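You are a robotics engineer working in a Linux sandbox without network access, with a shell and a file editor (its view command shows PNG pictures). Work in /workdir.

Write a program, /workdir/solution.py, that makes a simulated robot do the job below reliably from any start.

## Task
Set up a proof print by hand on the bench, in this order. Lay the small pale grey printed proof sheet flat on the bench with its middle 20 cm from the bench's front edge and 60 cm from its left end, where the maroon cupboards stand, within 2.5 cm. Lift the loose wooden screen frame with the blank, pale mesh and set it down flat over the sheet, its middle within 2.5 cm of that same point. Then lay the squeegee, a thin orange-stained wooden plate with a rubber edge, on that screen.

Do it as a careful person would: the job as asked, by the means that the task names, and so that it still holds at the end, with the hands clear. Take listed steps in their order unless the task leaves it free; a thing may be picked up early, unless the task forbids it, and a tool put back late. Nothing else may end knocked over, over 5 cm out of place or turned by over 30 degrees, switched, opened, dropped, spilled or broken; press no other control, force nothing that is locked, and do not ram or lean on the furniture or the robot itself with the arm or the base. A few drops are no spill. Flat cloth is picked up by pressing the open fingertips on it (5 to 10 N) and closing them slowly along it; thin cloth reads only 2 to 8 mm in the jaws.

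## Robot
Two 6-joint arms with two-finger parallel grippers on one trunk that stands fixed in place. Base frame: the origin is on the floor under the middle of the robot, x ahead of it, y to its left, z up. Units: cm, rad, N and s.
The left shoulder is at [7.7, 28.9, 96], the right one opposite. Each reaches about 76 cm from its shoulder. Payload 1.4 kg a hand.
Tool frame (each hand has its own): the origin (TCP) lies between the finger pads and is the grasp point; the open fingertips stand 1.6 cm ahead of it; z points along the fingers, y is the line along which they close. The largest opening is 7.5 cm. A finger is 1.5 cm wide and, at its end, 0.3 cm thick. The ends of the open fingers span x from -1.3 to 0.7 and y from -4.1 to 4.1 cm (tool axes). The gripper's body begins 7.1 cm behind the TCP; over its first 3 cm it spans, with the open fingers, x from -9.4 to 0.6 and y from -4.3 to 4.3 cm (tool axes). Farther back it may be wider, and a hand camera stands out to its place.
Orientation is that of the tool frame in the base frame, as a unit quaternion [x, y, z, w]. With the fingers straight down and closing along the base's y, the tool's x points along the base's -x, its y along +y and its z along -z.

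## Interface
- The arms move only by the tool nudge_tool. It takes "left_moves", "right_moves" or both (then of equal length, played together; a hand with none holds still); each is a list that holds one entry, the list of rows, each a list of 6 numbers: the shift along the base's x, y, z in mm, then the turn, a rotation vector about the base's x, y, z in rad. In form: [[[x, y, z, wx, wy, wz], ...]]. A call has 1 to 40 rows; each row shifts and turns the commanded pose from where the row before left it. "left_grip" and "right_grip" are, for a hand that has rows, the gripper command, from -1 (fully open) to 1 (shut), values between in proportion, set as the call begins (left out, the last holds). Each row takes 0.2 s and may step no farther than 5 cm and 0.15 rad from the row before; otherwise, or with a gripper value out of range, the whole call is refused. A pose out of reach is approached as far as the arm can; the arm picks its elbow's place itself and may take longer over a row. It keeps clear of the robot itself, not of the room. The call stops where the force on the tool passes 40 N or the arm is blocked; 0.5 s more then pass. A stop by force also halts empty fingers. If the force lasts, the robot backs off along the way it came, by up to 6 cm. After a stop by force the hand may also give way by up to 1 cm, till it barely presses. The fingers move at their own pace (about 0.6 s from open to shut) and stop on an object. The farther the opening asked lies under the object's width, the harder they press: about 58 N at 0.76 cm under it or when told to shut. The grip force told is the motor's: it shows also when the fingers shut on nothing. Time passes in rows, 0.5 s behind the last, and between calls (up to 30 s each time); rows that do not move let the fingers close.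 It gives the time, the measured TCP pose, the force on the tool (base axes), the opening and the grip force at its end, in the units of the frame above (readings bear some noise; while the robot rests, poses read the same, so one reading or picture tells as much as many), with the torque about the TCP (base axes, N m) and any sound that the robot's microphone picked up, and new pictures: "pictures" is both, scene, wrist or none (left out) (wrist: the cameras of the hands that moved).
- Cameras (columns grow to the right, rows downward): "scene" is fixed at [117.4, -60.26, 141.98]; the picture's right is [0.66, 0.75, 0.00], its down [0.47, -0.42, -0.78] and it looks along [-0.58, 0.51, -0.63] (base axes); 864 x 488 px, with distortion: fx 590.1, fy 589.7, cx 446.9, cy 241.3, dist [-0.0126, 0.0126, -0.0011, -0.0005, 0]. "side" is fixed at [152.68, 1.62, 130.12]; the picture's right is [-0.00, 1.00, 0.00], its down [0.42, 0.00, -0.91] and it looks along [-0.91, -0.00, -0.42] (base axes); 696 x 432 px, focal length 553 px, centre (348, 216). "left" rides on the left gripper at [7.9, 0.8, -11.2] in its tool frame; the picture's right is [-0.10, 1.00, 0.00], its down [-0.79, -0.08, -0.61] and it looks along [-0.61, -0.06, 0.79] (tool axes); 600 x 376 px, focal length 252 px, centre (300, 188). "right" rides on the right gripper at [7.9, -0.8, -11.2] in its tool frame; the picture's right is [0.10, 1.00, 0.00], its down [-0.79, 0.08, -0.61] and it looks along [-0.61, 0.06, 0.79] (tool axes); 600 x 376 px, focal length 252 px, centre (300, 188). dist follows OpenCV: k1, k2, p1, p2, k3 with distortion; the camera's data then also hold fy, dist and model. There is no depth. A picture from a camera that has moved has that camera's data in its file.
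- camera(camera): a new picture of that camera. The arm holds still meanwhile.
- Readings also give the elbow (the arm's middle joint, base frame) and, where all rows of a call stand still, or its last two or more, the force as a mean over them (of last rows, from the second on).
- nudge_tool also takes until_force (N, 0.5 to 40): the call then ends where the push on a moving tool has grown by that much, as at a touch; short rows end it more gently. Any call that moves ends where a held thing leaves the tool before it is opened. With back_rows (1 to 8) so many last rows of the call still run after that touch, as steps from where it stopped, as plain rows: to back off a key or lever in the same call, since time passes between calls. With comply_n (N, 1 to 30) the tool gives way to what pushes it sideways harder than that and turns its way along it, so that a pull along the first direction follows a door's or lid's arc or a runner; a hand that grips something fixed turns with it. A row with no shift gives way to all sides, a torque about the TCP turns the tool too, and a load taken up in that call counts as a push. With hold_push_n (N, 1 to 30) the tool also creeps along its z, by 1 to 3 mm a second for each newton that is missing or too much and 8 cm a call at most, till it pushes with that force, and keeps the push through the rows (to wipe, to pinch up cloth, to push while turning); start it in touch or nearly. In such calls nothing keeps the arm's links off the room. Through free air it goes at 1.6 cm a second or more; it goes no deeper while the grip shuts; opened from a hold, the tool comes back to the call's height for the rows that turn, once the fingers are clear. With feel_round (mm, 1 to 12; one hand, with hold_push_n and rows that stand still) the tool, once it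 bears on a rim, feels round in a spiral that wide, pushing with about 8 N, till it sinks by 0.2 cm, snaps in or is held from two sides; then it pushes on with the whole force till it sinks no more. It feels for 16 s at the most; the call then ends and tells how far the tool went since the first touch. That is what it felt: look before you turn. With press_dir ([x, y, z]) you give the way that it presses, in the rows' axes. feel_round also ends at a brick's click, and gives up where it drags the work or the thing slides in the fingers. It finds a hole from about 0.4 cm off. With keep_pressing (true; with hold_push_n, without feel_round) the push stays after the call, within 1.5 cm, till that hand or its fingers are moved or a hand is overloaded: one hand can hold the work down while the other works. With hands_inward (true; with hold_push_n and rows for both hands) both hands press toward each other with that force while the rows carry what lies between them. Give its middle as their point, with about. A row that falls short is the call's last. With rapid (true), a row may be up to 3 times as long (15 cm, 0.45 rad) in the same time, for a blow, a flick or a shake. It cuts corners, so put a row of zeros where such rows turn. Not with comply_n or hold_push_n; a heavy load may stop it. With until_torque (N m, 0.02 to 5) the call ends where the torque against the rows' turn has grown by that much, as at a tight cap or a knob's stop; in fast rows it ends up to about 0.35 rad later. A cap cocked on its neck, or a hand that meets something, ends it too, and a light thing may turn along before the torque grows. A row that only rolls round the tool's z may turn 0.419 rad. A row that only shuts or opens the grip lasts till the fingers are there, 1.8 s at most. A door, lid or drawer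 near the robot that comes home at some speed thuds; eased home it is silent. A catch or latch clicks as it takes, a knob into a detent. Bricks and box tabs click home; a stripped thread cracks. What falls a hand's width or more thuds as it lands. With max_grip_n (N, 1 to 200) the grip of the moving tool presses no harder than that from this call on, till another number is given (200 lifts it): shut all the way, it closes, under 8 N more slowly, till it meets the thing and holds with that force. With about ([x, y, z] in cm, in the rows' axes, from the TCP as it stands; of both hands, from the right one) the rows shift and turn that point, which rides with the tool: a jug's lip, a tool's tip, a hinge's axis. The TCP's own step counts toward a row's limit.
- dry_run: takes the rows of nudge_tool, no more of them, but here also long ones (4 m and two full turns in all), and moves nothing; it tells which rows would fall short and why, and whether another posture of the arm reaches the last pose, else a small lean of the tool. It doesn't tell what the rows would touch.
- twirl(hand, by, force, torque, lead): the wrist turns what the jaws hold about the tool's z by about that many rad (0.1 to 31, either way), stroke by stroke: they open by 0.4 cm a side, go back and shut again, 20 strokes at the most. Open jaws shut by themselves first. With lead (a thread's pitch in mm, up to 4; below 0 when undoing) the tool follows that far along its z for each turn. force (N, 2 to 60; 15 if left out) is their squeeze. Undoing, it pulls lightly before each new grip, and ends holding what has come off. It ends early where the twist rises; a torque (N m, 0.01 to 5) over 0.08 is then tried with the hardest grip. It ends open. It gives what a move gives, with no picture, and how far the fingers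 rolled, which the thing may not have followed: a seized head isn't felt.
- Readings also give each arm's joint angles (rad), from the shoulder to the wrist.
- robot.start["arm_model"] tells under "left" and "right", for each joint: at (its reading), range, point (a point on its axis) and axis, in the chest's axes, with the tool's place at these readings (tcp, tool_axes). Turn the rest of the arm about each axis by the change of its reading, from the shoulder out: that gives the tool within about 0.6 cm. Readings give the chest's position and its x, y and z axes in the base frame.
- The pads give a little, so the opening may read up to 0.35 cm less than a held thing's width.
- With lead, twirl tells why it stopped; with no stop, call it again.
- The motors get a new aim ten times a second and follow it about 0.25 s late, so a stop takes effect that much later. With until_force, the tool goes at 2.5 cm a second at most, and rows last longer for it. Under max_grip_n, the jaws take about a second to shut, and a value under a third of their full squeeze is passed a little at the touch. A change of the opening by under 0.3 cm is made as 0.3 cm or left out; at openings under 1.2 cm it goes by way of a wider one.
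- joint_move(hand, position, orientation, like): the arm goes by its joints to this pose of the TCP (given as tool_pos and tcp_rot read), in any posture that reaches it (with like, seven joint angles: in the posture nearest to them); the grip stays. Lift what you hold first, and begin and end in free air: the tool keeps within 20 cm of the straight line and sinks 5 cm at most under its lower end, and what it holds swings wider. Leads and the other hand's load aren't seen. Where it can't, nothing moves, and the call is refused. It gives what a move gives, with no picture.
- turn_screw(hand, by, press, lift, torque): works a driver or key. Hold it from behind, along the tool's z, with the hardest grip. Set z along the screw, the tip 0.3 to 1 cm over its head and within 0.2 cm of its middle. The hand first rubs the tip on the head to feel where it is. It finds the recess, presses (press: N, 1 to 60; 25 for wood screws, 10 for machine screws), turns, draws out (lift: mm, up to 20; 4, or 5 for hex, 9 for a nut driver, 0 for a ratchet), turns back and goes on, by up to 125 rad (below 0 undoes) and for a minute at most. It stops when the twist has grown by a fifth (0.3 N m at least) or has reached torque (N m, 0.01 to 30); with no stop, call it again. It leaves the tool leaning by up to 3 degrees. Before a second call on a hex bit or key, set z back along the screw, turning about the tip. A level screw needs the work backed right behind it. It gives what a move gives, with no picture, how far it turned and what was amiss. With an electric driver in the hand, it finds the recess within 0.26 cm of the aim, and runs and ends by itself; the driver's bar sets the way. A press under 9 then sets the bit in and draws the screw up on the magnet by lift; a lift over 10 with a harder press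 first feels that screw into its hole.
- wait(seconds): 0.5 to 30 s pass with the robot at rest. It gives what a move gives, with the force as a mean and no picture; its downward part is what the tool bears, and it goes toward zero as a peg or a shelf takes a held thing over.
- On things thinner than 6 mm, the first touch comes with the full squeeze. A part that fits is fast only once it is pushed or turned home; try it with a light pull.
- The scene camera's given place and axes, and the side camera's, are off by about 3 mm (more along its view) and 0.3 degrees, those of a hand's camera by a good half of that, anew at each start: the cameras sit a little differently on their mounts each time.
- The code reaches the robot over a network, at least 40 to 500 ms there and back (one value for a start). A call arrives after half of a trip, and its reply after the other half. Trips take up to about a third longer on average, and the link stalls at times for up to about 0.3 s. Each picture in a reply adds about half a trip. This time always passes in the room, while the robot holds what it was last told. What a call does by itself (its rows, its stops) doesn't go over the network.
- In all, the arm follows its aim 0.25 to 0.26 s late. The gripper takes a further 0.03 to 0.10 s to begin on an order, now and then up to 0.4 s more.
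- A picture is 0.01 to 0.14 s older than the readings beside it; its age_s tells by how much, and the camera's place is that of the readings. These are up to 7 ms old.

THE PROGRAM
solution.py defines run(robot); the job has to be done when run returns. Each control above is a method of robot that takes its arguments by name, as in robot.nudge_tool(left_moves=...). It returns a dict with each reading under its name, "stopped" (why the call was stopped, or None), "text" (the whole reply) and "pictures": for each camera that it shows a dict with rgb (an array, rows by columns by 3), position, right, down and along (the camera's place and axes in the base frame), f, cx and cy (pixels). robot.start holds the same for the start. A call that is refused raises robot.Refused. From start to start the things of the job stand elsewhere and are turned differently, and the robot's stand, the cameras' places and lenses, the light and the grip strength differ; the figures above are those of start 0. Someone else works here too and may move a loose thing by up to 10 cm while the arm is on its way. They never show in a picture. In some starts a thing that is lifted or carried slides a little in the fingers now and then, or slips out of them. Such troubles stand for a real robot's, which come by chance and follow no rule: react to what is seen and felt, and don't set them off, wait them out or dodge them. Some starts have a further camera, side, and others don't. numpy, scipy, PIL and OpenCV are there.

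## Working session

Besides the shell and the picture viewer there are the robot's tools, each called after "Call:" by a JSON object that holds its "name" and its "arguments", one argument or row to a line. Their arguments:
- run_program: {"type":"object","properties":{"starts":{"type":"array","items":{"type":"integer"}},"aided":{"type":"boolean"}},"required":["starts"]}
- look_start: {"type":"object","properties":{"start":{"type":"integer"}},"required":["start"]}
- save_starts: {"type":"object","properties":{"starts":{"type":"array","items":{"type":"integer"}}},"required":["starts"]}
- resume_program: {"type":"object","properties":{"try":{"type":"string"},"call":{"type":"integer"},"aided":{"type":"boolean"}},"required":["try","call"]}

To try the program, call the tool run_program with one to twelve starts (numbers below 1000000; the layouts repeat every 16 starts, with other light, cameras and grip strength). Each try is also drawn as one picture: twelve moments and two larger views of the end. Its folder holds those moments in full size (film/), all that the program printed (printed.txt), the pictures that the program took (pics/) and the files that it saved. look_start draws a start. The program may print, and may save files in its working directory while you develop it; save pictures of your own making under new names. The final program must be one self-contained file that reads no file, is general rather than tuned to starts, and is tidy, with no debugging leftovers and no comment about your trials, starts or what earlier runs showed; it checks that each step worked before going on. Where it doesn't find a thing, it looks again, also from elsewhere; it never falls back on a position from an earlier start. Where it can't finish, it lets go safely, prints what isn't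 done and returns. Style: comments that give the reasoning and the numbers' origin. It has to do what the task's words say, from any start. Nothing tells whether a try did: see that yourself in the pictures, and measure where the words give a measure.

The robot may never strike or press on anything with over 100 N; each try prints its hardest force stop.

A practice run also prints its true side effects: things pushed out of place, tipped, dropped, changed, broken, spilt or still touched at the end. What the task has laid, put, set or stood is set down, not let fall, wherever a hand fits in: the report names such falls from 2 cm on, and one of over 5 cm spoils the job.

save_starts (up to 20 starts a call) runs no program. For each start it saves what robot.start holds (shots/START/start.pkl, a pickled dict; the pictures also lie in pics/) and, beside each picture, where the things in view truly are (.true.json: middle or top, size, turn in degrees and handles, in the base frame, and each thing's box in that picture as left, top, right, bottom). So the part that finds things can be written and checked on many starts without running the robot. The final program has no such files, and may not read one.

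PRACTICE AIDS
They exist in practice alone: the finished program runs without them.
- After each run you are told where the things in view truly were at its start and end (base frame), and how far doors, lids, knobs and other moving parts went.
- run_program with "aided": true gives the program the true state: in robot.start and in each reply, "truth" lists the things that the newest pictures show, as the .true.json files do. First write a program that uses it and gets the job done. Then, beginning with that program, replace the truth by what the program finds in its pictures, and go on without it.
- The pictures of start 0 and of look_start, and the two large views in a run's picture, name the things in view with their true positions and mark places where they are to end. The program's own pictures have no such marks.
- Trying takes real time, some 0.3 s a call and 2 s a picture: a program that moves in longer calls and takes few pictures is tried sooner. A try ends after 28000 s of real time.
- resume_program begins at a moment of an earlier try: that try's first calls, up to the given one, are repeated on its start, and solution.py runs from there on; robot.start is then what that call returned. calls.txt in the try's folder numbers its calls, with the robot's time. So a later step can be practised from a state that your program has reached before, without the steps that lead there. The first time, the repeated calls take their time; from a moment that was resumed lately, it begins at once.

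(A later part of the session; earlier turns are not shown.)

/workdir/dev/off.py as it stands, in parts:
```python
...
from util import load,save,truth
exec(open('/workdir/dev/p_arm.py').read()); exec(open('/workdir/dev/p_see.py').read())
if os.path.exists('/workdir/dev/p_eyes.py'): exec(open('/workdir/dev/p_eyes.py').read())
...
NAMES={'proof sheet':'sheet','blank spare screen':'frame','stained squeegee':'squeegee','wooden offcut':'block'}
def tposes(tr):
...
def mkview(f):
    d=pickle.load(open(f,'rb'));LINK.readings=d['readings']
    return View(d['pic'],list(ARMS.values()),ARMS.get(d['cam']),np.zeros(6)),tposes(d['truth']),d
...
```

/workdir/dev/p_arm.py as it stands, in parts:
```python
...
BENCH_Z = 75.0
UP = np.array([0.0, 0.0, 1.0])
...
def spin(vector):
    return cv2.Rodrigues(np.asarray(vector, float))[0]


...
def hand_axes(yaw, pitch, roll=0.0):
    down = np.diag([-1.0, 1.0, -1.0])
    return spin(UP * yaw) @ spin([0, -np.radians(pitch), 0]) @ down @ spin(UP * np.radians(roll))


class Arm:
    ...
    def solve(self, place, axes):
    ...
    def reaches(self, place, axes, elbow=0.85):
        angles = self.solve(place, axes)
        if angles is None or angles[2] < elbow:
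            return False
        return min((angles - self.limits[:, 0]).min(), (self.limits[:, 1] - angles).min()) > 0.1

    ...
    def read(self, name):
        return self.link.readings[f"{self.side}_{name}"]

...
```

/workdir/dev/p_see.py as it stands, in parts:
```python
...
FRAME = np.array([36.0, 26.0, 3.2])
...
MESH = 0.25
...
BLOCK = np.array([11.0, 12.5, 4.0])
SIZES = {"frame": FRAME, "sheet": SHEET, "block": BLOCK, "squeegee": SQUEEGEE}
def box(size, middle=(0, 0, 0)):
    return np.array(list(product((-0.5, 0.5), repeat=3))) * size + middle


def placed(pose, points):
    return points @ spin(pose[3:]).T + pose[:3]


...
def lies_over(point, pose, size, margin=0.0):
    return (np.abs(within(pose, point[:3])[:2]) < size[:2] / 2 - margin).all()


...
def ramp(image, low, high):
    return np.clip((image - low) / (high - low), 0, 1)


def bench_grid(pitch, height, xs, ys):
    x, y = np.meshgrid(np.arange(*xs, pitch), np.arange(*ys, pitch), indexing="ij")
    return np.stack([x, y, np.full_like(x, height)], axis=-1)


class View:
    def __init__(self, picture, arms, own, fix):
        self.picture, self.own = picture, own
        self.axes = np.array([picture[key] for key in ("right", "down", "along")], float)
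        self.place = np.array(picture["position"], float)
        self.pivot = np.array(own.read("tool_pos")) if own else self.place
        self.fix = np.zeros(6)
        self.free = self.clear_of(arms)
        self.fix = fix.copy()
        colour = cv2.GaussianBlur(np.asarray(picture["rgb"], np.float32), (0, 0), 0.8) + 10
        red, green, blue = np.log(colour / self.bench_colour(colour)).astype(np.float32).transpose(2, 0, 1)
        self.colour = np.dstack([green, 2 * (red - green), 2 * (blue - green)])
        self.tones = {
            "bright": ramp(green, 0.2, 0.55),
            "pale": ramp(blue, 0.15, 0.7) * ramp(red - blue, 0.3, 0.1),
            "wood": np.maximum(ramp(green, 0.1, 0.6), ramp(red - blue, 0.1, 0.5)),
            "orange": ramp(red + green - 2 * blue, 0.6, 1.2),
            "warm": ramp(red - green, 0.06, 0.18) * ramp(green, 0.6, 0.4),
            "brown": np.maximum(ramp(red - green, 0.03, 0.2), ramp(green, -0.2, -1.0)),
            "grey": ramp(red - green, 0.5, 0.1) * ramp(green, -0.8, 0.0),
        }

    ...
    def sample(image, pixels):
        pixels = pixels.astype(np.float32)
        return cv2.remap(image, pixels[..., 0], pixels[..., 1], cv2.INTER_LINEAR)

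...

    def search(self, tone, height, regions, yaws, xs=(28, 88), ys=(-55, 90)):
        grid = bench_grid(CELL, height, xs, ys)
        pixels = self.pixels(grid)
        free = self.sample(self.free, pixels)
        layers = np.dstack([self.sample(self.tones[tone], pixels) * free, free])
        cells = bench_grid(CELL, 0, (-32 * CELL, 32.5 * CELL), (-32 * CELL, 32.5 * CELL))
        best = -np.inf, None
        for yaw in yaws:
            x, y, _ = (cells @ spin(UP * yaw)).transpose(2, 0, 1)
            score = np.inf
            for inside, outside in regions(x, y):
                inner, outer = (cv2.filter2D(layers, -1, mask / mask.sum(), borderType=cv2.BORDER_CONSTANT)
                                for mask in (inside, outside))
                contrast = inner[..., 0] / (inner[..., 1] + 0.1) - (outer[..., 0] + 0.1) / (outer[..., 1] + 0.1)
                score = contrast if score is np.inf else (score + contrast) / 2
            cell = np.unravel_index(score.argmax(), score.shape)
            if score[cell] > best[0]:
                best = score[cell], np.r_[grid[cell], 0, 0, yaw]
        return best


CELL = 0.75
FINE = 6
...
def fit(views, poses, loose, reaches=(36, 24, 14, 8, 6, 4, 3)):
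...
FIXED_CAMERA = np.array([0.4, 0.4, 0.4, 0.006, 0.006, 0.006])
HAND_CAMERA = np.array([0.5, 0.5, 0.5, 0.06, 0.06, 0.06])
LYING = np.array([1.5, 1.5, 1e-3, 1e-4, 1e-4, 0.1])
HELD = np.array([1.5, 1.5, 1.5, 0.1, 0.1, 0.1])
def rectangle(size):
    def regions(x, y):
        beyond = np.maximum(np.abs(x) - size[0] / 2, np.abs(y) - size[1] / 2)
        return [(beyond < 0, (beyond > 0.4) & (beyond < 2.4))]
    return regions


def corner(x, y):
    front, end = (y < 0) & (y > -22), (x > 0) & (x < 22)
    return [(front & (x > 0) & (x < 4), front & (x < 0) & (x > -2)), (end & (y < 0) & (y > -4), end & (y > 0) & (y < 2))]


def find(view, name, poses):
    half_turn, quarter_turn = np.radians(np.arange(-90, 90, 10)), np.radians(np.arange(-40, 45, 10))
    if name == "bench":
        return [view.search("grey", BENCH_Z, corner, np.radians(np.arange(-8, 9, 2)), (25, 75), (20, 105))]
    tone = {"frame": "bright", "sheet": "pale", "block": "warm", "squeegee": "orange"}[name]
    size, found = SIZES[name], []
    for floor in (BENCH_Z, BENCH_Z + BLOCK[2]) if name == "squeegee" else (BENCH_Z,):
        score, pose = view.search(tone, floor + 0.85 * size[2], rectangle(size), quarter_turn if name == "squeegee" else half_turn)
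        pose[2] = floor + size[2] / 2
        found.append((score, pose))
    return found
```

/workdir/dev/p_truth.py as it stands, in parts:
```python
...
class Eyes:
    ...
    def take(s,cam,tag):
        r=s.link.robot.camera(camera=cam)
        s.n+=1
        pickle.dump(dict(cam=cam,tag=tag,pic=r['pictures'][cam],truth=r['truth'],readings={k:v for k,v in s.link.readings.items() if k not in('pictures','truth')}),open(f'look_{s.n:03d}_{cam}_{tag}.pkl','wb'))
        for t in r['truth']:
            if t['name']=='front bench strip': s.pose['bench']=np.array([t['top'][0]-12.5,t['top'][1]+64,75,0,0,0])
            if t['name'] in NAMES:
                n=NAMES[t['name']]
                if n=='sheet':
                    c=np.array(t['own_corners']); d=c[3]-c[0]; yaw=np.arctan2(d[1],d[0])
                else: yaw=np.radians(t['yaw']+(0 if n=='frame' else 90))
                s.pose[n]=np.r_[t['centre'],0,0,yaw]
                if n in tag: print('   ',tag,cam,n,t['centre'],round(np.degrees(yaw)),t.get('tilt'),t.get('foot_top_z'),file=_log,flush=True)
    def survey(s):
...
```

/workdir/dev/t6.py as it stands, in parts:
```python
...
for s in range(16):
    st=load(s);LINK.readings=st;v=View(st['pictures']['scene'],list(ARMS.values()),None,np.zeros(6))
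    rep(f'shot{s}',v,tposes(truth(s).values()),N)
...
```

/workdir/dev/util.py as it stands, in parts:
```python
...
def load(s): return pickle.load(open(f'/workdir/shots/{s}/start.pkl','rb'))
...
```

```bash
cd /workdir/dev; python3 - <<'E'
s=open('p_see.py').read()
s=s.replace('ramp(green, -0.8, 0.0)','ramp(green, -0.6, -0.2)')
a=s.index('    def search(');b=s.index('CELL = 0.75')
s=s[:a]+'''    def search(self, tone, height, regions, yaws, xs, ys):
        pad = 32
        grid = bench_grid(CELL, height, *((low - pad * CELL, high + pad * CELL) for low, high in (xs, ys)))
        pixels = self.pixels(grid)
        free = self.sample(self.free, pixels)
        layers = np.dstack([self.sample(self.tones[tone], pixels) * free, free])
        cells = bench_grid(CELL, 0, *[(-pad * CELL, (pad + 0.5) * CELL)] * 2)
        best = -np.inf, None
        for yaw in yaws:
            x, y, _ = (cells @ spin(UP * yaw)).transpose(2, 0, 1)
            contrasts = []
            for masks in regions(x, y):
                inner, outer = (cv2.filter2D(layers, -1, mask / mask.sum())[pad:-pad, pad:-pad] for mask in masks)
                contrasts.append(inner[..., 0] / (inner[..., 1] + 0.1) - (outer[..., 0] + 0.1) / (outer[..., 1] + 0.1))
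            score = np.mean(contrasts, axis=0)
            row, column = np.unravel_index(score.argmax(), score.shape)
            if score[row, column] > best[0]:
                best = score[row, column], np.r_[grid[pad + row, pad + column], 0, 0, yaw]
        return best


'''+s[b:]
s=s[:s.index('def find(')]
s=s.replace("front, end = (y < 0) & (y > -22), (x > 0) & (x < 22)","front, end = (y < 0) & (y > -23), (x > 0) & (x < 23)")
open('p_see.py','w').write(s)
E
cat > p_eyes.py <<'E'
def guesses(view, name, poses):
    if name == "bench":
        score, pose = view.search("grey", BENCH_Z, corner, np.radians(np.arange(-8, 9, 2)), (25, 60), (45, 105))
        return [pose] if view.own and score > 0.45 else []
    xs, ys = (30, 80), (-50, 80)
    if name in poses:
        xs, ys = ((middle - 18, middle + 18) for middle in poses[name][:2])
    tone = {"frame": "bright", "sheet": "pale", "block": "warm", "squeegee": "orange"}[name]
    size, found = SIZES[name], []
    yaws = np.radians(np.arange(-40, 45, 10) if name in ("block", "squeegee") else np.arange(-90, 90, 10))
    for floor in (BENCH_Z + BLOCK[2], BENCH_Z) if name == "squeegee" else (BENCH_Z,):
        score, pose = view.search(tone, floor + 0.85 * size[2], rectangle(size), yaws, xs, ys)
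        pose[2] = floor + size[2] / 2
        if name == "squeegee":
            if "block" in poses and lies_over(pose, poses["block"], BLOCK) != (floor > BENCH_Z):
                continue
            if "frame" in poses and lies_over(pose, poses["frame"], FRAME):
                pose[2] += MESH
        if score > 0.25:
            found.append(pose)
    return found


class Reading:
    def __init__(self, views, starts, fixes, loose):
        self.starts, self.poses = starts, {name: pose.copy() for name, pose in starts.items()}
        for view, fix in zip(views, fixes):
            view.fix = fix.copy()
        self.support = fit(views, self.poses, {key: loose[key] for key in [*views, *starts] if key in loose})
        self.fixes = [view.fix.copy() for view in views]
        self.merit = sum((counts @ (1, -0.55)).sum() for counts in self.support.values())

    def share(self, name):
        met, count = self.support[name].sum(0) if name in self.support else (0, 0)
        return met / max(count, 30)

    def trusts(self, index):
        met, count = sum((counts[index] for counts in self.support.values()), np.zeros(2))
        return met > 0.65 * max(count, 60)


class Eyes:
    def __init__(self, link, arms):
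        self.link, self.arms = link, arms
        self.pose, self.seen = {}, set()
        self.fixes = {camera: np.zeros(6) for camera in ("scene", "left", "right")}

    def take(self, camera, own):
        picture = self.link.robot.camera(camera=camera)["pictures"][camera]
        return View(picture, self.arms, own, self.fixes[camera])

    def look(self, *arms, held=None):
        views = [self.take("scene", None)] + [self.take(arm.side, arm) for arm in arms]
        surveying = "bench" not in self.pose
        loose = {name: HELD if name == held else LYING for name in SIZES}
        loose.update({view: HAND_CAMERA for view in views[1:]})
        if surveying:
            loose.update({views[0]: FIXED_CAMERA, "bench": LYING})
        given = [view.fix.copy() for view in views]
        best = Reading(views, self.pose, given, loose)
        for name in [*SIZES, "block", "bench"] if surveying else SIZES:
            for index, view in enumerate(views):
                if best.share(name) > 0.8 or name == held or name == "sheet" and self.covered():
                    break
                fixes = [best.fixes[i] if best.trusts(i) else fix for i, fix in enumerate(given)]
                view.fix = fixes[index]
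                for guess in guesses(view, name, best.starts):
                    trial = Reading(views, {**best.starts, name: guess}, fixes, loose)
                    if trial.merit > best.merit + 2:
                        best = trial
        self.seen = {name for name in best.poses if best.share(name) > 0.62}
        self.pose.update({name: best.poses[name] for name in self.seen})
        if surveying and best.trusts(0):
            self.fixes["scene"] = best.fixes[0]
        for index, arm in enumerate(arms, 1):
            if best.trusts(index):
                self.fixes[arm.side] = arm.fix = best.fixes[index]
        self.last = best, views

    def covered(self):
        return "sheet" in self.pose and "frame" in self.pose and lies_over(self.pose["sheet"], self.pose["frame"], FRAME)
E
cat > t8.py <<'E'
from off import *
import re
class Rep:
    def camera(s,camera):
        d=s.q.pop(0);assert d['cam']==camera;LINK.readings=d['readings'];s.truth+=d['truth'];return {'pictures':{camera:d['pic']}}
def replay(run,verbose):
    rob=Rep();LINK.robot=rob;eyes=Eyes(LINK,list(ARMS.values()))
    fs=sorted(glob.glob(f'/workdir/runs/{run}/look*pkl'));groups=[]
    for f in fs:
        if '_scene_' in f: groups.append([])
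        groups[-1].append(f)
    T={};worst={};rng=np.random.default_rng(0)
    for g in groups:
        rob.q=[pickle.load(open(f,'rb')) for f in g];rob.truth=[];tag=rob.q[0]['tag'];arms=[ARMS[d['cam']] for d in rob.q[1:]]
        if tag=='squeegeeheld': continue
        N=tposes(sum((d['truth'] for d in rob.q),[]));tr={NAMES.get(t['name']):t for d in rob.q for t in d['truth']}
        for n in N:
            if n in T and n in eyes.pose and np.linalg.norm(N[n][:3]-T[n][:3])>1.0: eyes.pose[n]=N[n]+np.r_[rng.normal(size=2)*1,0,0,0,rng.normal()*.05]
        if tag=='frameheld': eyes.pose['frame']=N['frame']+(0.5,0,1.2,0,0,.07)
        elif 'frame' in eyes.pose: eyes.pose['frame'][2:5]=76.6,0,0
        T.update(N);t=time.time()
        eyes.look(*arms,held='frame' if tag=='frameheld' else None)
        b,views=eyes.last;out=[];bad=False
        off=eyes.pose['bench'][:3]+spin(eyes.pose['bench'][3:])@[20,-60,0]-T['bench'][:3]-[20,-60,0] if 'bench' in eyes.pose else np.zeros(3)
        for n in (['bench'] if tag=='survey' else [])+list(SIZES):
            if n not in T: continue
            if n=='sheet' and eyes.covered(): continue
            e=(eyes.pose[n]-T[n]) if n in eyes.pose else np.full(6,99.)
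            e[:3]-=off if n!='bench' else 0
            if n=='bench': e[:3]=off
            out.append(f"{n[:2]}{'+' if n in eyes.seen else '-'}{b.share(n):.2f} {e[0]:4.1f} {e[1]:4.1f} {np.degrees(e[5]):3.0f}")
            if np.linalg.norm(e[:3])>.5 or (n in tag and n not in eyes.seen): bad=True
        if tag=='frameheld':
            z=placed(eyes.pose['frame'],box(FRAME))[:,2];out.append(f"low {z.min():.1f}/{tr['frame']['foot_top_z'][0]} top {z.max():.1f}/{tr['frame']['foot_top_z'][1]}")
            if abs(z.min()-tr['frame']['foot_top_z'][0])>.5: bad=True
        if any(not b.trusts(i) for i in range(1,len(views))): bad=True
        if verbose or bad or tag=='survey': print(run[4:],g[0].split('look_')[1][:3],tag[:9].ljust(9),len(g),' | '.join(out),[int(b.trusts(i)) for i in range(len(views))],f'{time.time()-t:.1f}s')
if __name__=='__main__':
    for run in sys.argv[2:]: replay(run,int(sys.argv[1]))
E
python3 t8.py 1 008_start0;python3 t8.py 0 008_start12 008_start2 009_start17 009_start19
```

```text
start0 001 survey    3 be+0.88  0.0 -0.2   0 | fr+0.93  0.1  0.1   0 | sh+0.99  0.0 -0.1   0 | bl+0.86 -0.1 -0.1   0 | sq+0.99 -0.1 -0.1   0 [1, 1, 1] 1.1s
start0 004 sheet     1 fr+1.00  0.1  0.1   0 | sh+1.00  0.0 -0.1   0 | bl+0.91 -0.1 -0.2   1 | sq+0.97 -0.0 -0.1  -0 [1] 0.1s
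start0 005 frame     1 fr+1.00  0.1  0.1   0 | sh+1.00  0.0 -0.1   0 | bl+0.91 -0.1 -0.2   1 | sq+0.97 -0.0 -0.1   0 [1] 0.1s
start0 006 sheet     2 fr+0.98  0.1  0.1   0 | sh+0.99  0.0 -0.2   1 | bl+0.91 -0.0 -0.1   1 | sq+0.98 -0.1 -0.1   0 [1, 1] 0.1s
start0 008 sheet     1 fr+1.00  0.1  0.1   0 | sh+0.92 -0.0 -0.0   0 | bl+0.90 -0.1 -0.2   1 | sq+0.97 -0.0 -0.2  -0 [1] 0.1s
start0 009 sheet     2 fr+0.93  0.1  0.1   0 | sh+0.91 -0.0 -0.0   0 | bl+0.94 -0.2 -0.1   0 | sq+0.97 -0.0 -0.1   0 [1, 1] 0.1s
start0 011 sheet     1 fr+1.00  0.1  0.1   0 | sh+1.00  0.0 -0.1   0 | bl+0.93 -0.1 -0.2   1 | sq+0.95 -0.0 -0.1   0 [1] 0.0s
start0 012 frame     1 fr+1.00  0.1  0.1   0 | sh+1.00  0.0 -0.1   0 | bl+0.90 -0.1 -0.2   1 | sq+0.95 -0.0 -0.1   0 [1] 0.0s
start0 013 frame     2 fr+0.98  0.1  0.1   0 | sh+1.00  0.0 -0.1   0 | bl+0.93 -0.1 -0.2   1 | sq+0.97 -0.1 -0.1  -0 [1, 1] 0.1s
start0 015 frameheld 2 fr+0.90  0.2 -0.0   0 | sh+1.00  0.0 -0.1   0 | bl+0.91 -0.1 -0.2   1 | sq+0.97 -0.1 -0.1  -0 | low 78.7/78.6 top 83.1/82.8 [1, 0] 0.1s
start0 017 frameheld 2 fr+0.87  0.2 -0.1   0 | sh+0.98  0.0 -0.1   0 | bl+0.93 -0.1 -0.2   1 | sq+0.97 -0.1 -0.1  -0 | low 76.3/76.1 top 80.8/80.5 [1, 0] 0.1s
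start0 019 frameheld 1 fr+0.96  0.2 -0.1   0 | sh+1.00  0.0 -0.1   0 | bl+0.93 -0.1 -0.2   1 | sq+0.97 -0.1 -0.1  -0 | low 75.0/75.0 top 78.3/78.2 [1] 0.1s
start0 020 frame     1 fr+1.00  0.1  0.0   0 | sh+1.00  0.0 -0.1   0 | bl+0.93 -0.1 -0.2   1 | sq+0.97 -0.1 -0.1  -0 [1] 0.0s
start0 021 frame     2 fr+0.99  0.1  0.0   0 | sh+1.00  0.0 -0.1   0 | bl+0.90 -0.1 -0.1   1 | sq+0.95 -0.0 -0.1  -0 [1, 1] 0.1s
start0 023 frameheld 2 fr+0.82  0.2 -0.1   0 | sh-0.52  0.0 -0.1   0 | bl+0.79 -0.1 -0.2   1 | sq+0.95 -0.0 -0.1  -0 | low 78.1/77.9 top 82.7/82.8 [1, 0] 0.4s
start0 025 frameheld 2 fr+0.81  0.2 -0.4   1 | bl+0.95 -0.1 -0.3   1 | sq+0.91 -0.1 -0.2   0 | low 76.3/76.0 top 81.3/81.1 [1, 1] 0.1s
start0 027 frameheld 1 fr+0.95  0.1 -0.2   0 | bl+0.87 -0.1 -0.3   0 | sq+0.94 -0.1 -0.3  -1 | low 75.1/75.0 top 78.4/78.2 [1] 0.0s
start0 028 frame     1 fr+0.96  0.0 -0.0   1 | bl+0.91 -0.1 -0.2   1 | sq+1.00 -0.1 -0.2  -1 [1] 0.0s
start0 029 squeegee  1 fr+0.96  0.0 -0.0   1 | bl+0.91 -0.1 -0.2   1 | sq+1.00 -0.1 -0.2  -1 [1] 0.0s
start0 030 squeegee  2 fr+0.97  0.0 -0.0   1 | bl+0.93 -0.2 -0.1   0 | sq+0.97 -0.0 -0.1   0 [1, 1] 0.1s
start0 032 squeegee  2 fr+0.96  0.0 -0.0   1 | bl+0.83 -0.3 -0.3  -1 | sq+0.93  0.2 -0.2   0 [1, 1] 0.1s
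start0 034 squeegee  2 fr+0.97  0.0 -0.0   1 | bl+0.93 -0.2 -0.1   0 | sq+0.96 -0.0 -0.1   0 [1, 1] 0.1s
start0 036 squeegee  2 fr+0.97  0.0 -0.0   1 | bl+0.87 -0.1 -0.0   1 | sq+0.90 -0.1  0.0   1 [1, 1] 0.1s
start0 038 squeegee  2 fr+0.96  0.0 -0.0   1 | bl+0.87 -0.1 -0.0   0 | sq+0.91 -0.0 -0.0   0 [1, 1] 0.1s
start0 045 squeegee  2 fr+0.98  0.0 -0.0   0 | bl+0.90 -0.0 -0.1   1 | sq+0.87  0.0 -0.1   0 [1, 1] 0.1s
start0 047 squeegee  1 fr+0.97  0.0 -0.0   1 | bl+0.97 -0.0 -0.2   1 | sq+0.91 -0.2  0.1  -0 [1] 0.1s
start12 001 survey    3 be+0.98  0.0  0.1  -0 | fr+0.96 -0.1  0.3  -0 | sh+0.97  0.1 -0.0   0 | bl+0.85  0.1 -0.1   0 | sq+0.99 -0.0 -0.2   0 [1, 1, 1] 1.0s
start12 029 frameheld 2 fr+0.78  0.1  0.2   1 | sh+1.00  0.1  0.0  -0 | bl+0.86  0.1 -0.1  -0 | sq+1.00 -0.0 -0.2  -0 | low 77.7/78.5 top 83.1/82.9 [1, 0] 0.1s
start12 031 frameheld 2 fr+0.91 -0.4  0.8   1 | sh+1.00  0.1  0.0  -0 | bl+0.86  0.1 -0.1  -0 | sq+1.00 -0.0 -0.2  -0 | low 76.1/75.9 top 81.3/80.7 [1, 1] 0.1s
start2 001 survey    3 be+0.96  0.4 -0.6  -0 | fr+0.98  0.0  0.2  -0 | sh+0.99  0.1  0.1   0 | bl+0.70  0.0  0.1  -0 | sq+1.00  0.0  0.1   0 [1, 1, 1] 1.7s
start17 001 survey    3 be+0.99  0.0 -0.2   0 | fr+0.99  0.1  0.2   0 | sh+1.00  0.0  0.1   0 | bl+0.87 -0.1  0.1   0 | sq+0.99 -0.1  0.0   0 [1, 1, 1] 1.1s
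start19 001 survey    3 be+0.99  0.1  0.2   0 | fr+0.93  0.2 -0.0   0 | sh+1.00  0.0 -0.1   0 | bl+0.87 -0.0 -0.1   0 | sq+0.98 -0.1 -0.1   0 [1, 1, 1] 1.2s
start19 016 frameheld 2 fr+0.86  0.1 -0.0  -0 | sh+1.00  0.0 -0.1   0 | bl+1.00 -0.1 -0.2   0 | sq+1.00 -0.0 -0.1   0 | low 78.7/78.6 top 82.8/83.0 [1, 0] 0.1s
start19 025 frameheld 2 fr+0.88  0.2 -0.2   0 | bl+1.00 -0.1 -0.1   0 | sq+0.80 -0.1 -0.2  -0 | low 76.5/76.2 top 81.3/80.8 [1, 0] 0.3s
```

```bash
cd /workdir/dev; python3 t8.py 0 009_start21 009_start22 009_start23 009_start24 009_start25 009_start26 2>&1 | cut -c1-200; cat > t9.py <<'E'
from off import *
L,R=ARMS['left'],ARMS['right']
for p,pi in [((29,44,105),14),((29,44,103),14),((30,44,103),12),((30,52,103),12),((30,-18,103),12),((25,36,100),0)]:
    a=(L if p[1]>0 else R).solve(np.array(p,float),hand_axes(0,pi));print(p,pi,a,(L if p[1]>0 else R).reaches(np.array(p,float),hand_axes(0,pi)))
print(L.limits.T)
for front in (35,40,45):
  for y in (25,30,35,40,45,50,55,60):
    row=[]
    for yaw in (-40,-20,0,20,40):
        ok=[pi for pi in range(44,92,4) if all(L.reaches(np.array([front-2.3,y,75.85])-d*hand_axes(np.radians(yaw),pi,-90)[:,2],hand_axes(np.radians(yaw),pi,-90)) for d in(0,3))]
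        row.append(f'{yaw}:{max(ok) if ok else "-"}')
    print(front,y,row)
E
python3 t9.py
```

```text
start21 001 survey    3 be+1.00  0.0  0.7   0 | fr+0.96  0.1 -0.2  -0 | sh+1.00  0.1 -0.2   0 | bl+0.79  0.1 -0.2   0 | sq+0.99  0.0 -0.2  -0 [1, 1, 1] 1.7s
start21 016 frameheld 2 fr+0.86  0.1 -0.2  -0 | sh+1.00  0.1 -0.2  -0 | bl+0.98 -0.0 -0.2   0 | sq+1.00  0.1 -0.1  -1 | low 78.5/78.4 top 83.2/83.2 [1, 0] 0.1s
start21 025 frameheld 2 fr+0.89  0.4 -0.3  -0 | bl+0.92  0.0 -0.2   0 | sq+0.79 -0.0 -0.1   0 | low 75.3/75.0 top 80.9/80.5 [1, 1] 0.3s
start21 031 squeegee  2 fr+1.00  0.1 -0.2  -0 | bl+0.90  0.1 -0.2  -0 | sq-0.61  0.9 -0.6  -2 [1, 1] 0.3s
start21 033 squeegee  2 fr+1.00  0.1 -0.2  -0 | bl+0.78 -0.0 -0.2   1 | sq-0.47  0.9 -0.6  -2 [1, 0] 0.5s
start21 035 squeegee  2 fr+1.00  0.1 -0.2  -0 | bl+0.70  0.0 -0.2   1 | sq-0.48 -0.9 -1.2   1 [1, 0] 0.6s
start21 041 squeegee  2 fr+0.99  0.1 -0.2  -0 | bl+0.81 -0.0 -0.2   1 | sq-0.47  0.5 -0.5   1 [1, 1] 0.4s
start21 043 squeegee  2 fr+0.99  0.1 -0.2  -0 | bl+0.90 -0.0 -0.2   1 | sq-0.53  0.5 -0.5   1 [1, 1] 0.3s
start22 001 survey    3 be-0.00  0.0  0.0 5672 | fr+0.98  0.3  0.2  -0 | sh+1.00  0.5  0.2  -0 | bl+0.96  0.5  0.2  -0 | sq+0.98  0.5  0.2  -0 [1, 1, 1] 0.9s
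start22 004 sheet     1 fr+0.98  0.5  0.3  -0 | sh+1.00  0.6  0.3   0 | bl+0.93  0.5  0.2  -0 | sq+1.00  0.6  0.3  -0 [1] 0.1s
start22 005 frame     1 fr+0.98  0.5  0.3  -0 | sh+1.00  0.6  0.3   0 | bl+0.92  0.5  0.3  -0 | sq+0.94  0.6  0.3  -0 [1] 0.1s
start22 006 sheet     2 fr+0.98  0.4  0.1  -0 | sh+0.99  0.5  0.0   0 | bl+0.95  0.6  0.0   0 | sq+1.00  0.5  0.1   0 [1, 1] 0.2s
start22 008 sheet     1 fr+0.97  0.5  0.2  -0 | sh+1.00  0.5  0.2  -0 | bl+0.89  0.5  0.2  -0 | sq+0.99  0.5  0.2  -0 [1] 0.1s
start22 009 frame     1 fr+0.97  0.5  0.3  -0 | sh+1.00  0.5  0.3  -0 | bl+0.88  0.5  0.2  -0 | sq+0.99  0.6  0.3  -0 [1] 0.1s
start22 021 frameheld 2 fr+0.99  0.2 -0.2  -0 | bl+0.94 -0.1 -0.1   0 | sq+0.96 -0.0  0.0   0 | low 76.3/75.8 top 81.0/81.0 [1, 1] 0.2s
start22 023 frame     1 fr+1.00  0.5  0.4  -0 | bl+0.89  0.4  0.3  -0 | sq+1.00  0.5  0.4   0 [1] 0.1s
start22 024 frame     2 fr+0.99  0.5  0.2   0 | bl+0.92  0.3  0.2  -0 | sq+0.97  0.3  0.2   0 [1, 1] 0.2s
start22 028 frameheld 2 fr+0.98  0.2 -0.3  -0 | bl+0.96 -0.1 -0.2   0 | sq+0.98 -0.0 -0.1   0 | low 76.6/76.1 top 81.1/81.2 [1, 1] 0.2s
start22 033 frameheld 2 fr+0.99  0.1 -0.3   0 | bl+0.90 -0.1 -0.2   0 | sq+0.96 -0.1 -0.1   0 | low 77.6/77.1 top 82.7/82.9 [1, 1] 0.2s
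start22 035 frameheld 2 fr+0.99  0.1 -0.2  -0 | bl+0.95 -0.1 -0.1   0 | sq+0.98 -0.1 -0.1   0 | low 75.9/75.3 top 80.5/80.5 [1, 1] 0.2s
start22 037 frame     1 fr+0.99  0.5  0.2  -0 | bl+0.90  0.3  0.1  -0 | sq+1.00  0.4  0.2   0 [1] 0.1s
start22 038 frame     2 fr+1.00  0.5  0.1  -0 | bl+0.93  0.3  0.2   0 | sq+0.96  0.3  0.2   0 [1, 1] 0.2s
start22 042 frameheld 2 fr+0.99  0.1 -0.3   0 | bl+0.95 -0.1 -0.2   0 | sq+0.97 -0.1 -0.1   0 | low 75.9/75.4 top 80.7/80.7 [1, 1] 0.2s
start22 044 squeegee  1 fr+1.00  0.4  0.3  -0 | bl+0.92  0.4  0.3  -0 | sq+1.00  0.4  0.4   0 [1] 0.1s
start22 045 squeegee  2 fr+1.00  0.3  0.0  -0 | bl+0.98  0.6  0.0  -0 | sq+0.97  0.5  0.0   0 [1, 1] 0.2s
start22 047 squeegee  2 fr+1.00  0.4  0.0  -0 | bl+0.89  0.5  0.0  -1 | sq+0.98  0.7  0.1   0 [1, 1] 0.2s
start22 049 squeegee  2 fr+1.00  0.5  0.3  -0 | bl+0.93  0.4  0.3  -1 | sq+0.98  0.5  0.4   1 [1, 1] 0.2s
start22 051 squeegee  2 fr+1.00  0.4  0.3  -0 | bl+0.92  0.4  0.3  -1 | sq+0.97  0.5  0.4   1 [1, 1] 0.2s
start23 001 survey    3 be-0.00  0.0  0.0 5672 | fr+0.98  0.2  0.1   0 | sh+1.00  0.1 -0.0   0 | bl+0.91  0.0  0.0   1 | sq+0.99 -0.0 -0.0   0 [1, 1, 1] 0.9s
start23 004 sheet     1 fr+1.00  0.5  0.0  -0 | sh+1.00  0.5 -0.1   0 | bl+0.91  0.4 -0.2   1 | sq+0.97  0.5  0.0  -0 [1] 0.1s
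start23 005 frame     1 fr+1.00  0.6  0.0  -0 | sh+1.00  0.7 -0.1   0 | bl+0.94  0.7 -0.2   1 | sq+0.95  0.7  0.0  -0 [1] 0.1s
start23 008 sheet     1 fr+1.00  0.6 -0.0  -0 | sh+1.00  0.6 -0.1  -0 | bl+0.91  0.5 -0.2  -1 | sq-0.00  0.2 -0.0  -0 [1] 0.2s
start23 009 frame     1 fr+1.00  0.7  0.0  -0 | sh+1.00  0.7 -0.1  -0 | bl+0.93  0.7 -0.2  -1 | sq-0.00  0.2 -0.0  -0 [1] 0.2s
start23 012 frameheld 2 fr+0.98  0.1 -0.4   0 | sh+1.00  0.0 -0.3  -1 | bl+0.86  0.1 -0.5   1 | sq+0.97  0.1 -0.3  -0 | low 78.4/77.9 top 83.3/83.2 [1, 1] 0.2s
start23 014 frameheld 2 fr+0.91  0.2 -0.2  -0 | bl+0.90  0.1  0.2  -0 | sq+0.97  0.7  0.4   0 | low 76.4/75.8 top 81.3/81.2 [1, 1] 0.2s
start23 016 frame     1 fr+1.00  0.5 -0.2  -0 | bl+0.93  0.4 -0.3  -1 | sq+0.97  0.4 -0.1  -1 [1] 0.1s
start23 017 squeegee  1 fr+1.00  0.7 -0.2  -0 | bl+0.93  0.7 -0.4  -1 | sq+0.97  0.6 -0.2  -1 [1] 0.1s
start24 001 survey    3 be+0.95  0.2  0.2  -0 | fr+0.96  0.0  0.2  -0 | sh+1.00  0.1  0.1  -0 | bl+0.82  0.0  0.0   0 | sq+0.98  0.0 -0.0   0 [1, 1, 1] 1.3s
start24 016 frameheld 2 fr+0.90  0.2  0.5   0 | sh+1.00 -0.1  0.1   0 | bl+0.95 -0.1  0.0   0 | sq+0.99  0.1 -0.0   0 | low 78.9/78.8 top 83.6/83.4 [1, 0] 0.1s
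start24 018 frameheld 2 fr+0.96  0.4  0.5  -1 | sh+1.00 -0.1  0.1   0 | bl+0.95 -0.1  0.0   0 | sq+1.00  0.1 -0.0   1 | low 76.5/76.2 top 80.7/80.4 [1, 1] 0.1s
start24 025 frameheld 2 fr+0.79  0.1  0.1  -1 | bl+0.93  0.0  0.0   0 | sq+0.94  0.0  0.0   1 | low 76.3/76.3 top 81.6/81.6 [1, 0] 0.1s
start25 001 survey    3 be+0.97  0.1 -0.5   0 | fr+0.97  0.0  0.3   0 | sh+1.00  0.0  0.1   0 | bl+0.78  0.0  0.1  -0 | sq+0.94 -0.1  0.1   1 [1, 1, 1] 1.7s
start25 016 frameheld 2 fr+0.77 -0.4 -0.1  -0 | sh+0.71 -0.1  0.2  -1 | bl+0.90 -0.1  0.1  -0 | sq+1.00  0.0  0.1   0 | low 76.8/77.1 top 81.5/82.1 [1, 0] 0.3s
start25 018 frameheld 2 fr+0.85  0.1  0.3  -0 | bl+0.83 -0.0  0.3  -1 | sq+0.92 -0.0  0.1   1 | low 76.8/76.5 top 81.9/81.9 [1, 0] 0.1s
start26 001 survey    3 be-0.00  0.0  0.0 5672 | fr+0.92  0.0 -0.0  -0 | sh+0.99  0.1 -0.3   0 | bl+0.78  0.1 -0.3  -0 | sq+0.95  0.1 -0.3   0 [1, 1, 1] 1.5s
start26 004 sheet     1 fr+0.91  0.5  0.0  -0 | sh+1.00  0.7 -0.2   0 | bl+0.72  0.6 -0.3   0 | sq+0.91  0.7 -0.1   0 [1] 0.3s
start26 005 frame     1 fr+0.91  0.7  0.1  -0 | sh+1.00  1.0 -0.1   0 | bl+0.74  0.9 -0.2  -0 | sq+0.93  1.0 -0.1  -0 [1] 0.3s
start26 006 sheet     2 fr+0.91  0.3  0.1  -0 | sh+0.96  0.3 -0.2   0 | bl+0.77  0.5 -0.2   0 | sq+0.97  0.3 -0.1  -0 [1, 1] 0.7s
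start26 008 sheet     1 fr+0.92  0.6  0.0  -0 | sh+0.98  0.8 -0.1  -0 | bl-0.51  0.5 -0.2   0 | sq-0.00  0.3 -0.1  -0 [1] 0.2s
start26 009 frame     1 fr+0.91  0.7  0.0  -0 | sh+0.98  0.9 -0.2  -0 | bl-0.50  0.5 -0.2   0 | sq-0.00  0.3 -0.1  -0 [1] 0.2s
start26 010 frame     2 fr+0.94  0.5  0.0  -0 | sh+1.00  0.6 -0.1  -0 | bl+0.73  0.7 -0.1  -0 | sq+0.99  0.6 -0.0  -0 [1, 1] 0.5s
start26 012 frameheld 2 fr+0.87  0.5 -0.0  -0 | sh+1.00  0.6  0.3  -0 | bl+0.80  0.7  0.3   0 | sq+1.00  0.6  0.5  -0 | low 78.8/78.0 top 83.4/82.8 [1, 0] 0.2s
start26 014 frameheld 2 fr+0.95  0.6  0.2  -1 | sh+1.00  0.5  0.5  -0 | bl+0.75  0.7  0.6  -1 | sq+0.99  0.5  0.8  -0 | low 76.0/75.5 top 81.3/81.0 [1, 1] 0.5s
start26 016 frame     1 fr+0.95  0.5  0.2  -1 | sh+0.97  0.5  0.2  -0 | bl+0.78  0.6  0.2  -1 | sq+1.00  0.5  0.3   0 [1] 0.3s
start26 019 frameheld 2 fr+0.87  0.5 -0.0  -0 | sh+0.94  0.5 -0.0  -0 | bl+0.76  0.4 -0.0  -0 | sq+0.93  0.5  0.2  -0 | low 78.6/78.2 top 83.0/82.8 [1, 1] 0.5s
start26 021 frameheld 2 fr+0.95  0.3 -0.2  -0 | bl+0.91  0.4  0.1  -0 | sq+0.94  0.8  0.2  -0 | low 76.9/76.5 top 81.2/80.9 [1, 1] 0.2s
start26 023 frame     1 fr+0.99  0.8  0.0  -1 | bl+0.81  0.9 -0.1  -1 | sq+0.93  0.7  0.2  -1 [1] 0.1s
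start26 024 squeegee  1 fr+0.99  0.9 -0.1  -0 | bl+0.81  1.0 -0.1  -1 | sq+0.97  0.8  0.1  -1 [1] 0.1s
start26 025 squeegee  2 fr+0.98  0.4 -0.1  -0 | bl+0.85  0.5 -0.1   0 | sq+0.97  0.4 -0.1   1 [1, 1] 0.2s
start26 029 squeegee  2 fr+0.99  0.5 -0.2  -0 | bl+0.79  0.5 -0.2  -0 | sq+0.97  0.6 -0.0  -1 [1, 1] 0.6s
start26 031 squeegee  2 fr+0.99  0.7 -0.2  -0 | bl+0.75  0.6 -0.2  -0 | sq+0.91  0.8 -0.0  -0 [1, 1] 0.6s
(29, 44, 105) 14 [-0.54 -0.02  1.55  1.4   1.45 -0.53] True
(29, 44, 103) 14 [-0.54 -0.04  1.65  1.32  1.45 -0.53] True
(30, 44, 103) 12 [-0.51  0.02  1.59  1.35  1.47 -0.5 ] True
(30, 52, 103) 12 [-0.72  0.21  1.38  1.4   1.43 -0.71] True
(30, -18, 103) 12 [ 0.45 -0.02  1.63  1.34  1.66  0.44] True
(25, 36, 100) 0 [-0.25 -0.11  1.85  1.4   1.57 -0.25] True
[[-2.58 -1.54  0.03 -1.54  0.03 -2.06]
 [ 3.02  2.06  3.05  1.54  3.11  2.06]]
35 25 ['-40:64', '-20:-', '0:-', '20:-', '40:-']
35 30 ['-40:80', '-20:44', '0:-', '20:-', '40:-']
35 35 ['-40:80', '-20:68', '0:-', '20:-', '40:-']
35 40 ['-40:84', '-20:76', '0:56', '20:-', '40:-']
35 45 ['-40:80', '-20:80', '0:68', '20:48', '40:-']
35 50 ['-40:76', '-20:80', '0:72', '20:60', '40:48']
35 55 ['-40:68', '-20:80', '0:80', '20:64', '40:56']
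35 60 ['-40:56', '-20:80', '0:84', '20:72', '40:60']
40 25 ['-40:68', '-20:56', '0:-', '20:-', '40:-']
40 30 ['-40:76', '-20:60', '0:44', '20:-', '40:-']
40 35 ['-40:80', '-20:68', '0:52', '20:-', '40:-']
40 40 ['-40:80', '-20:76', '0:60', '20:48', '40:48']
40 45 ['-40:80', '-20:80', '0:64', '20:56', '40:52']
40 50 ['-40:80', '-20:84', '0:72', '20:60', '40:56']
40 55 ['-40:72', '-20:80', '0:76', '20:64', '40:60']
40 60 ['-40:52', '-20:80', '0:84', '20:72', '40:64']
45 25 ['-40:72', '-20:60', '0:56', '20:60', '40:-']
45 30 ['-40:76', '-20:64', '0:56', '20:56', '40:-']
45 35 ['-40:80', '-20:68', '0:56', '20:56', '40:-']
45 40 ['-40:80', '-20:76', '0:60', '20:56', '40:56']
45 45 ['-40:80', '-20:80', '0:68', '20:60', '40:56']
45 50 ['-40:80', '-20:84', '0:72', '20:64', '40:60']
45 55 ['-40:72', '-20:88', '0:80', '20:68', '40:60']
45 60 ['-40:-', '-20:84', '0:84', '20:72', '40:64']
```

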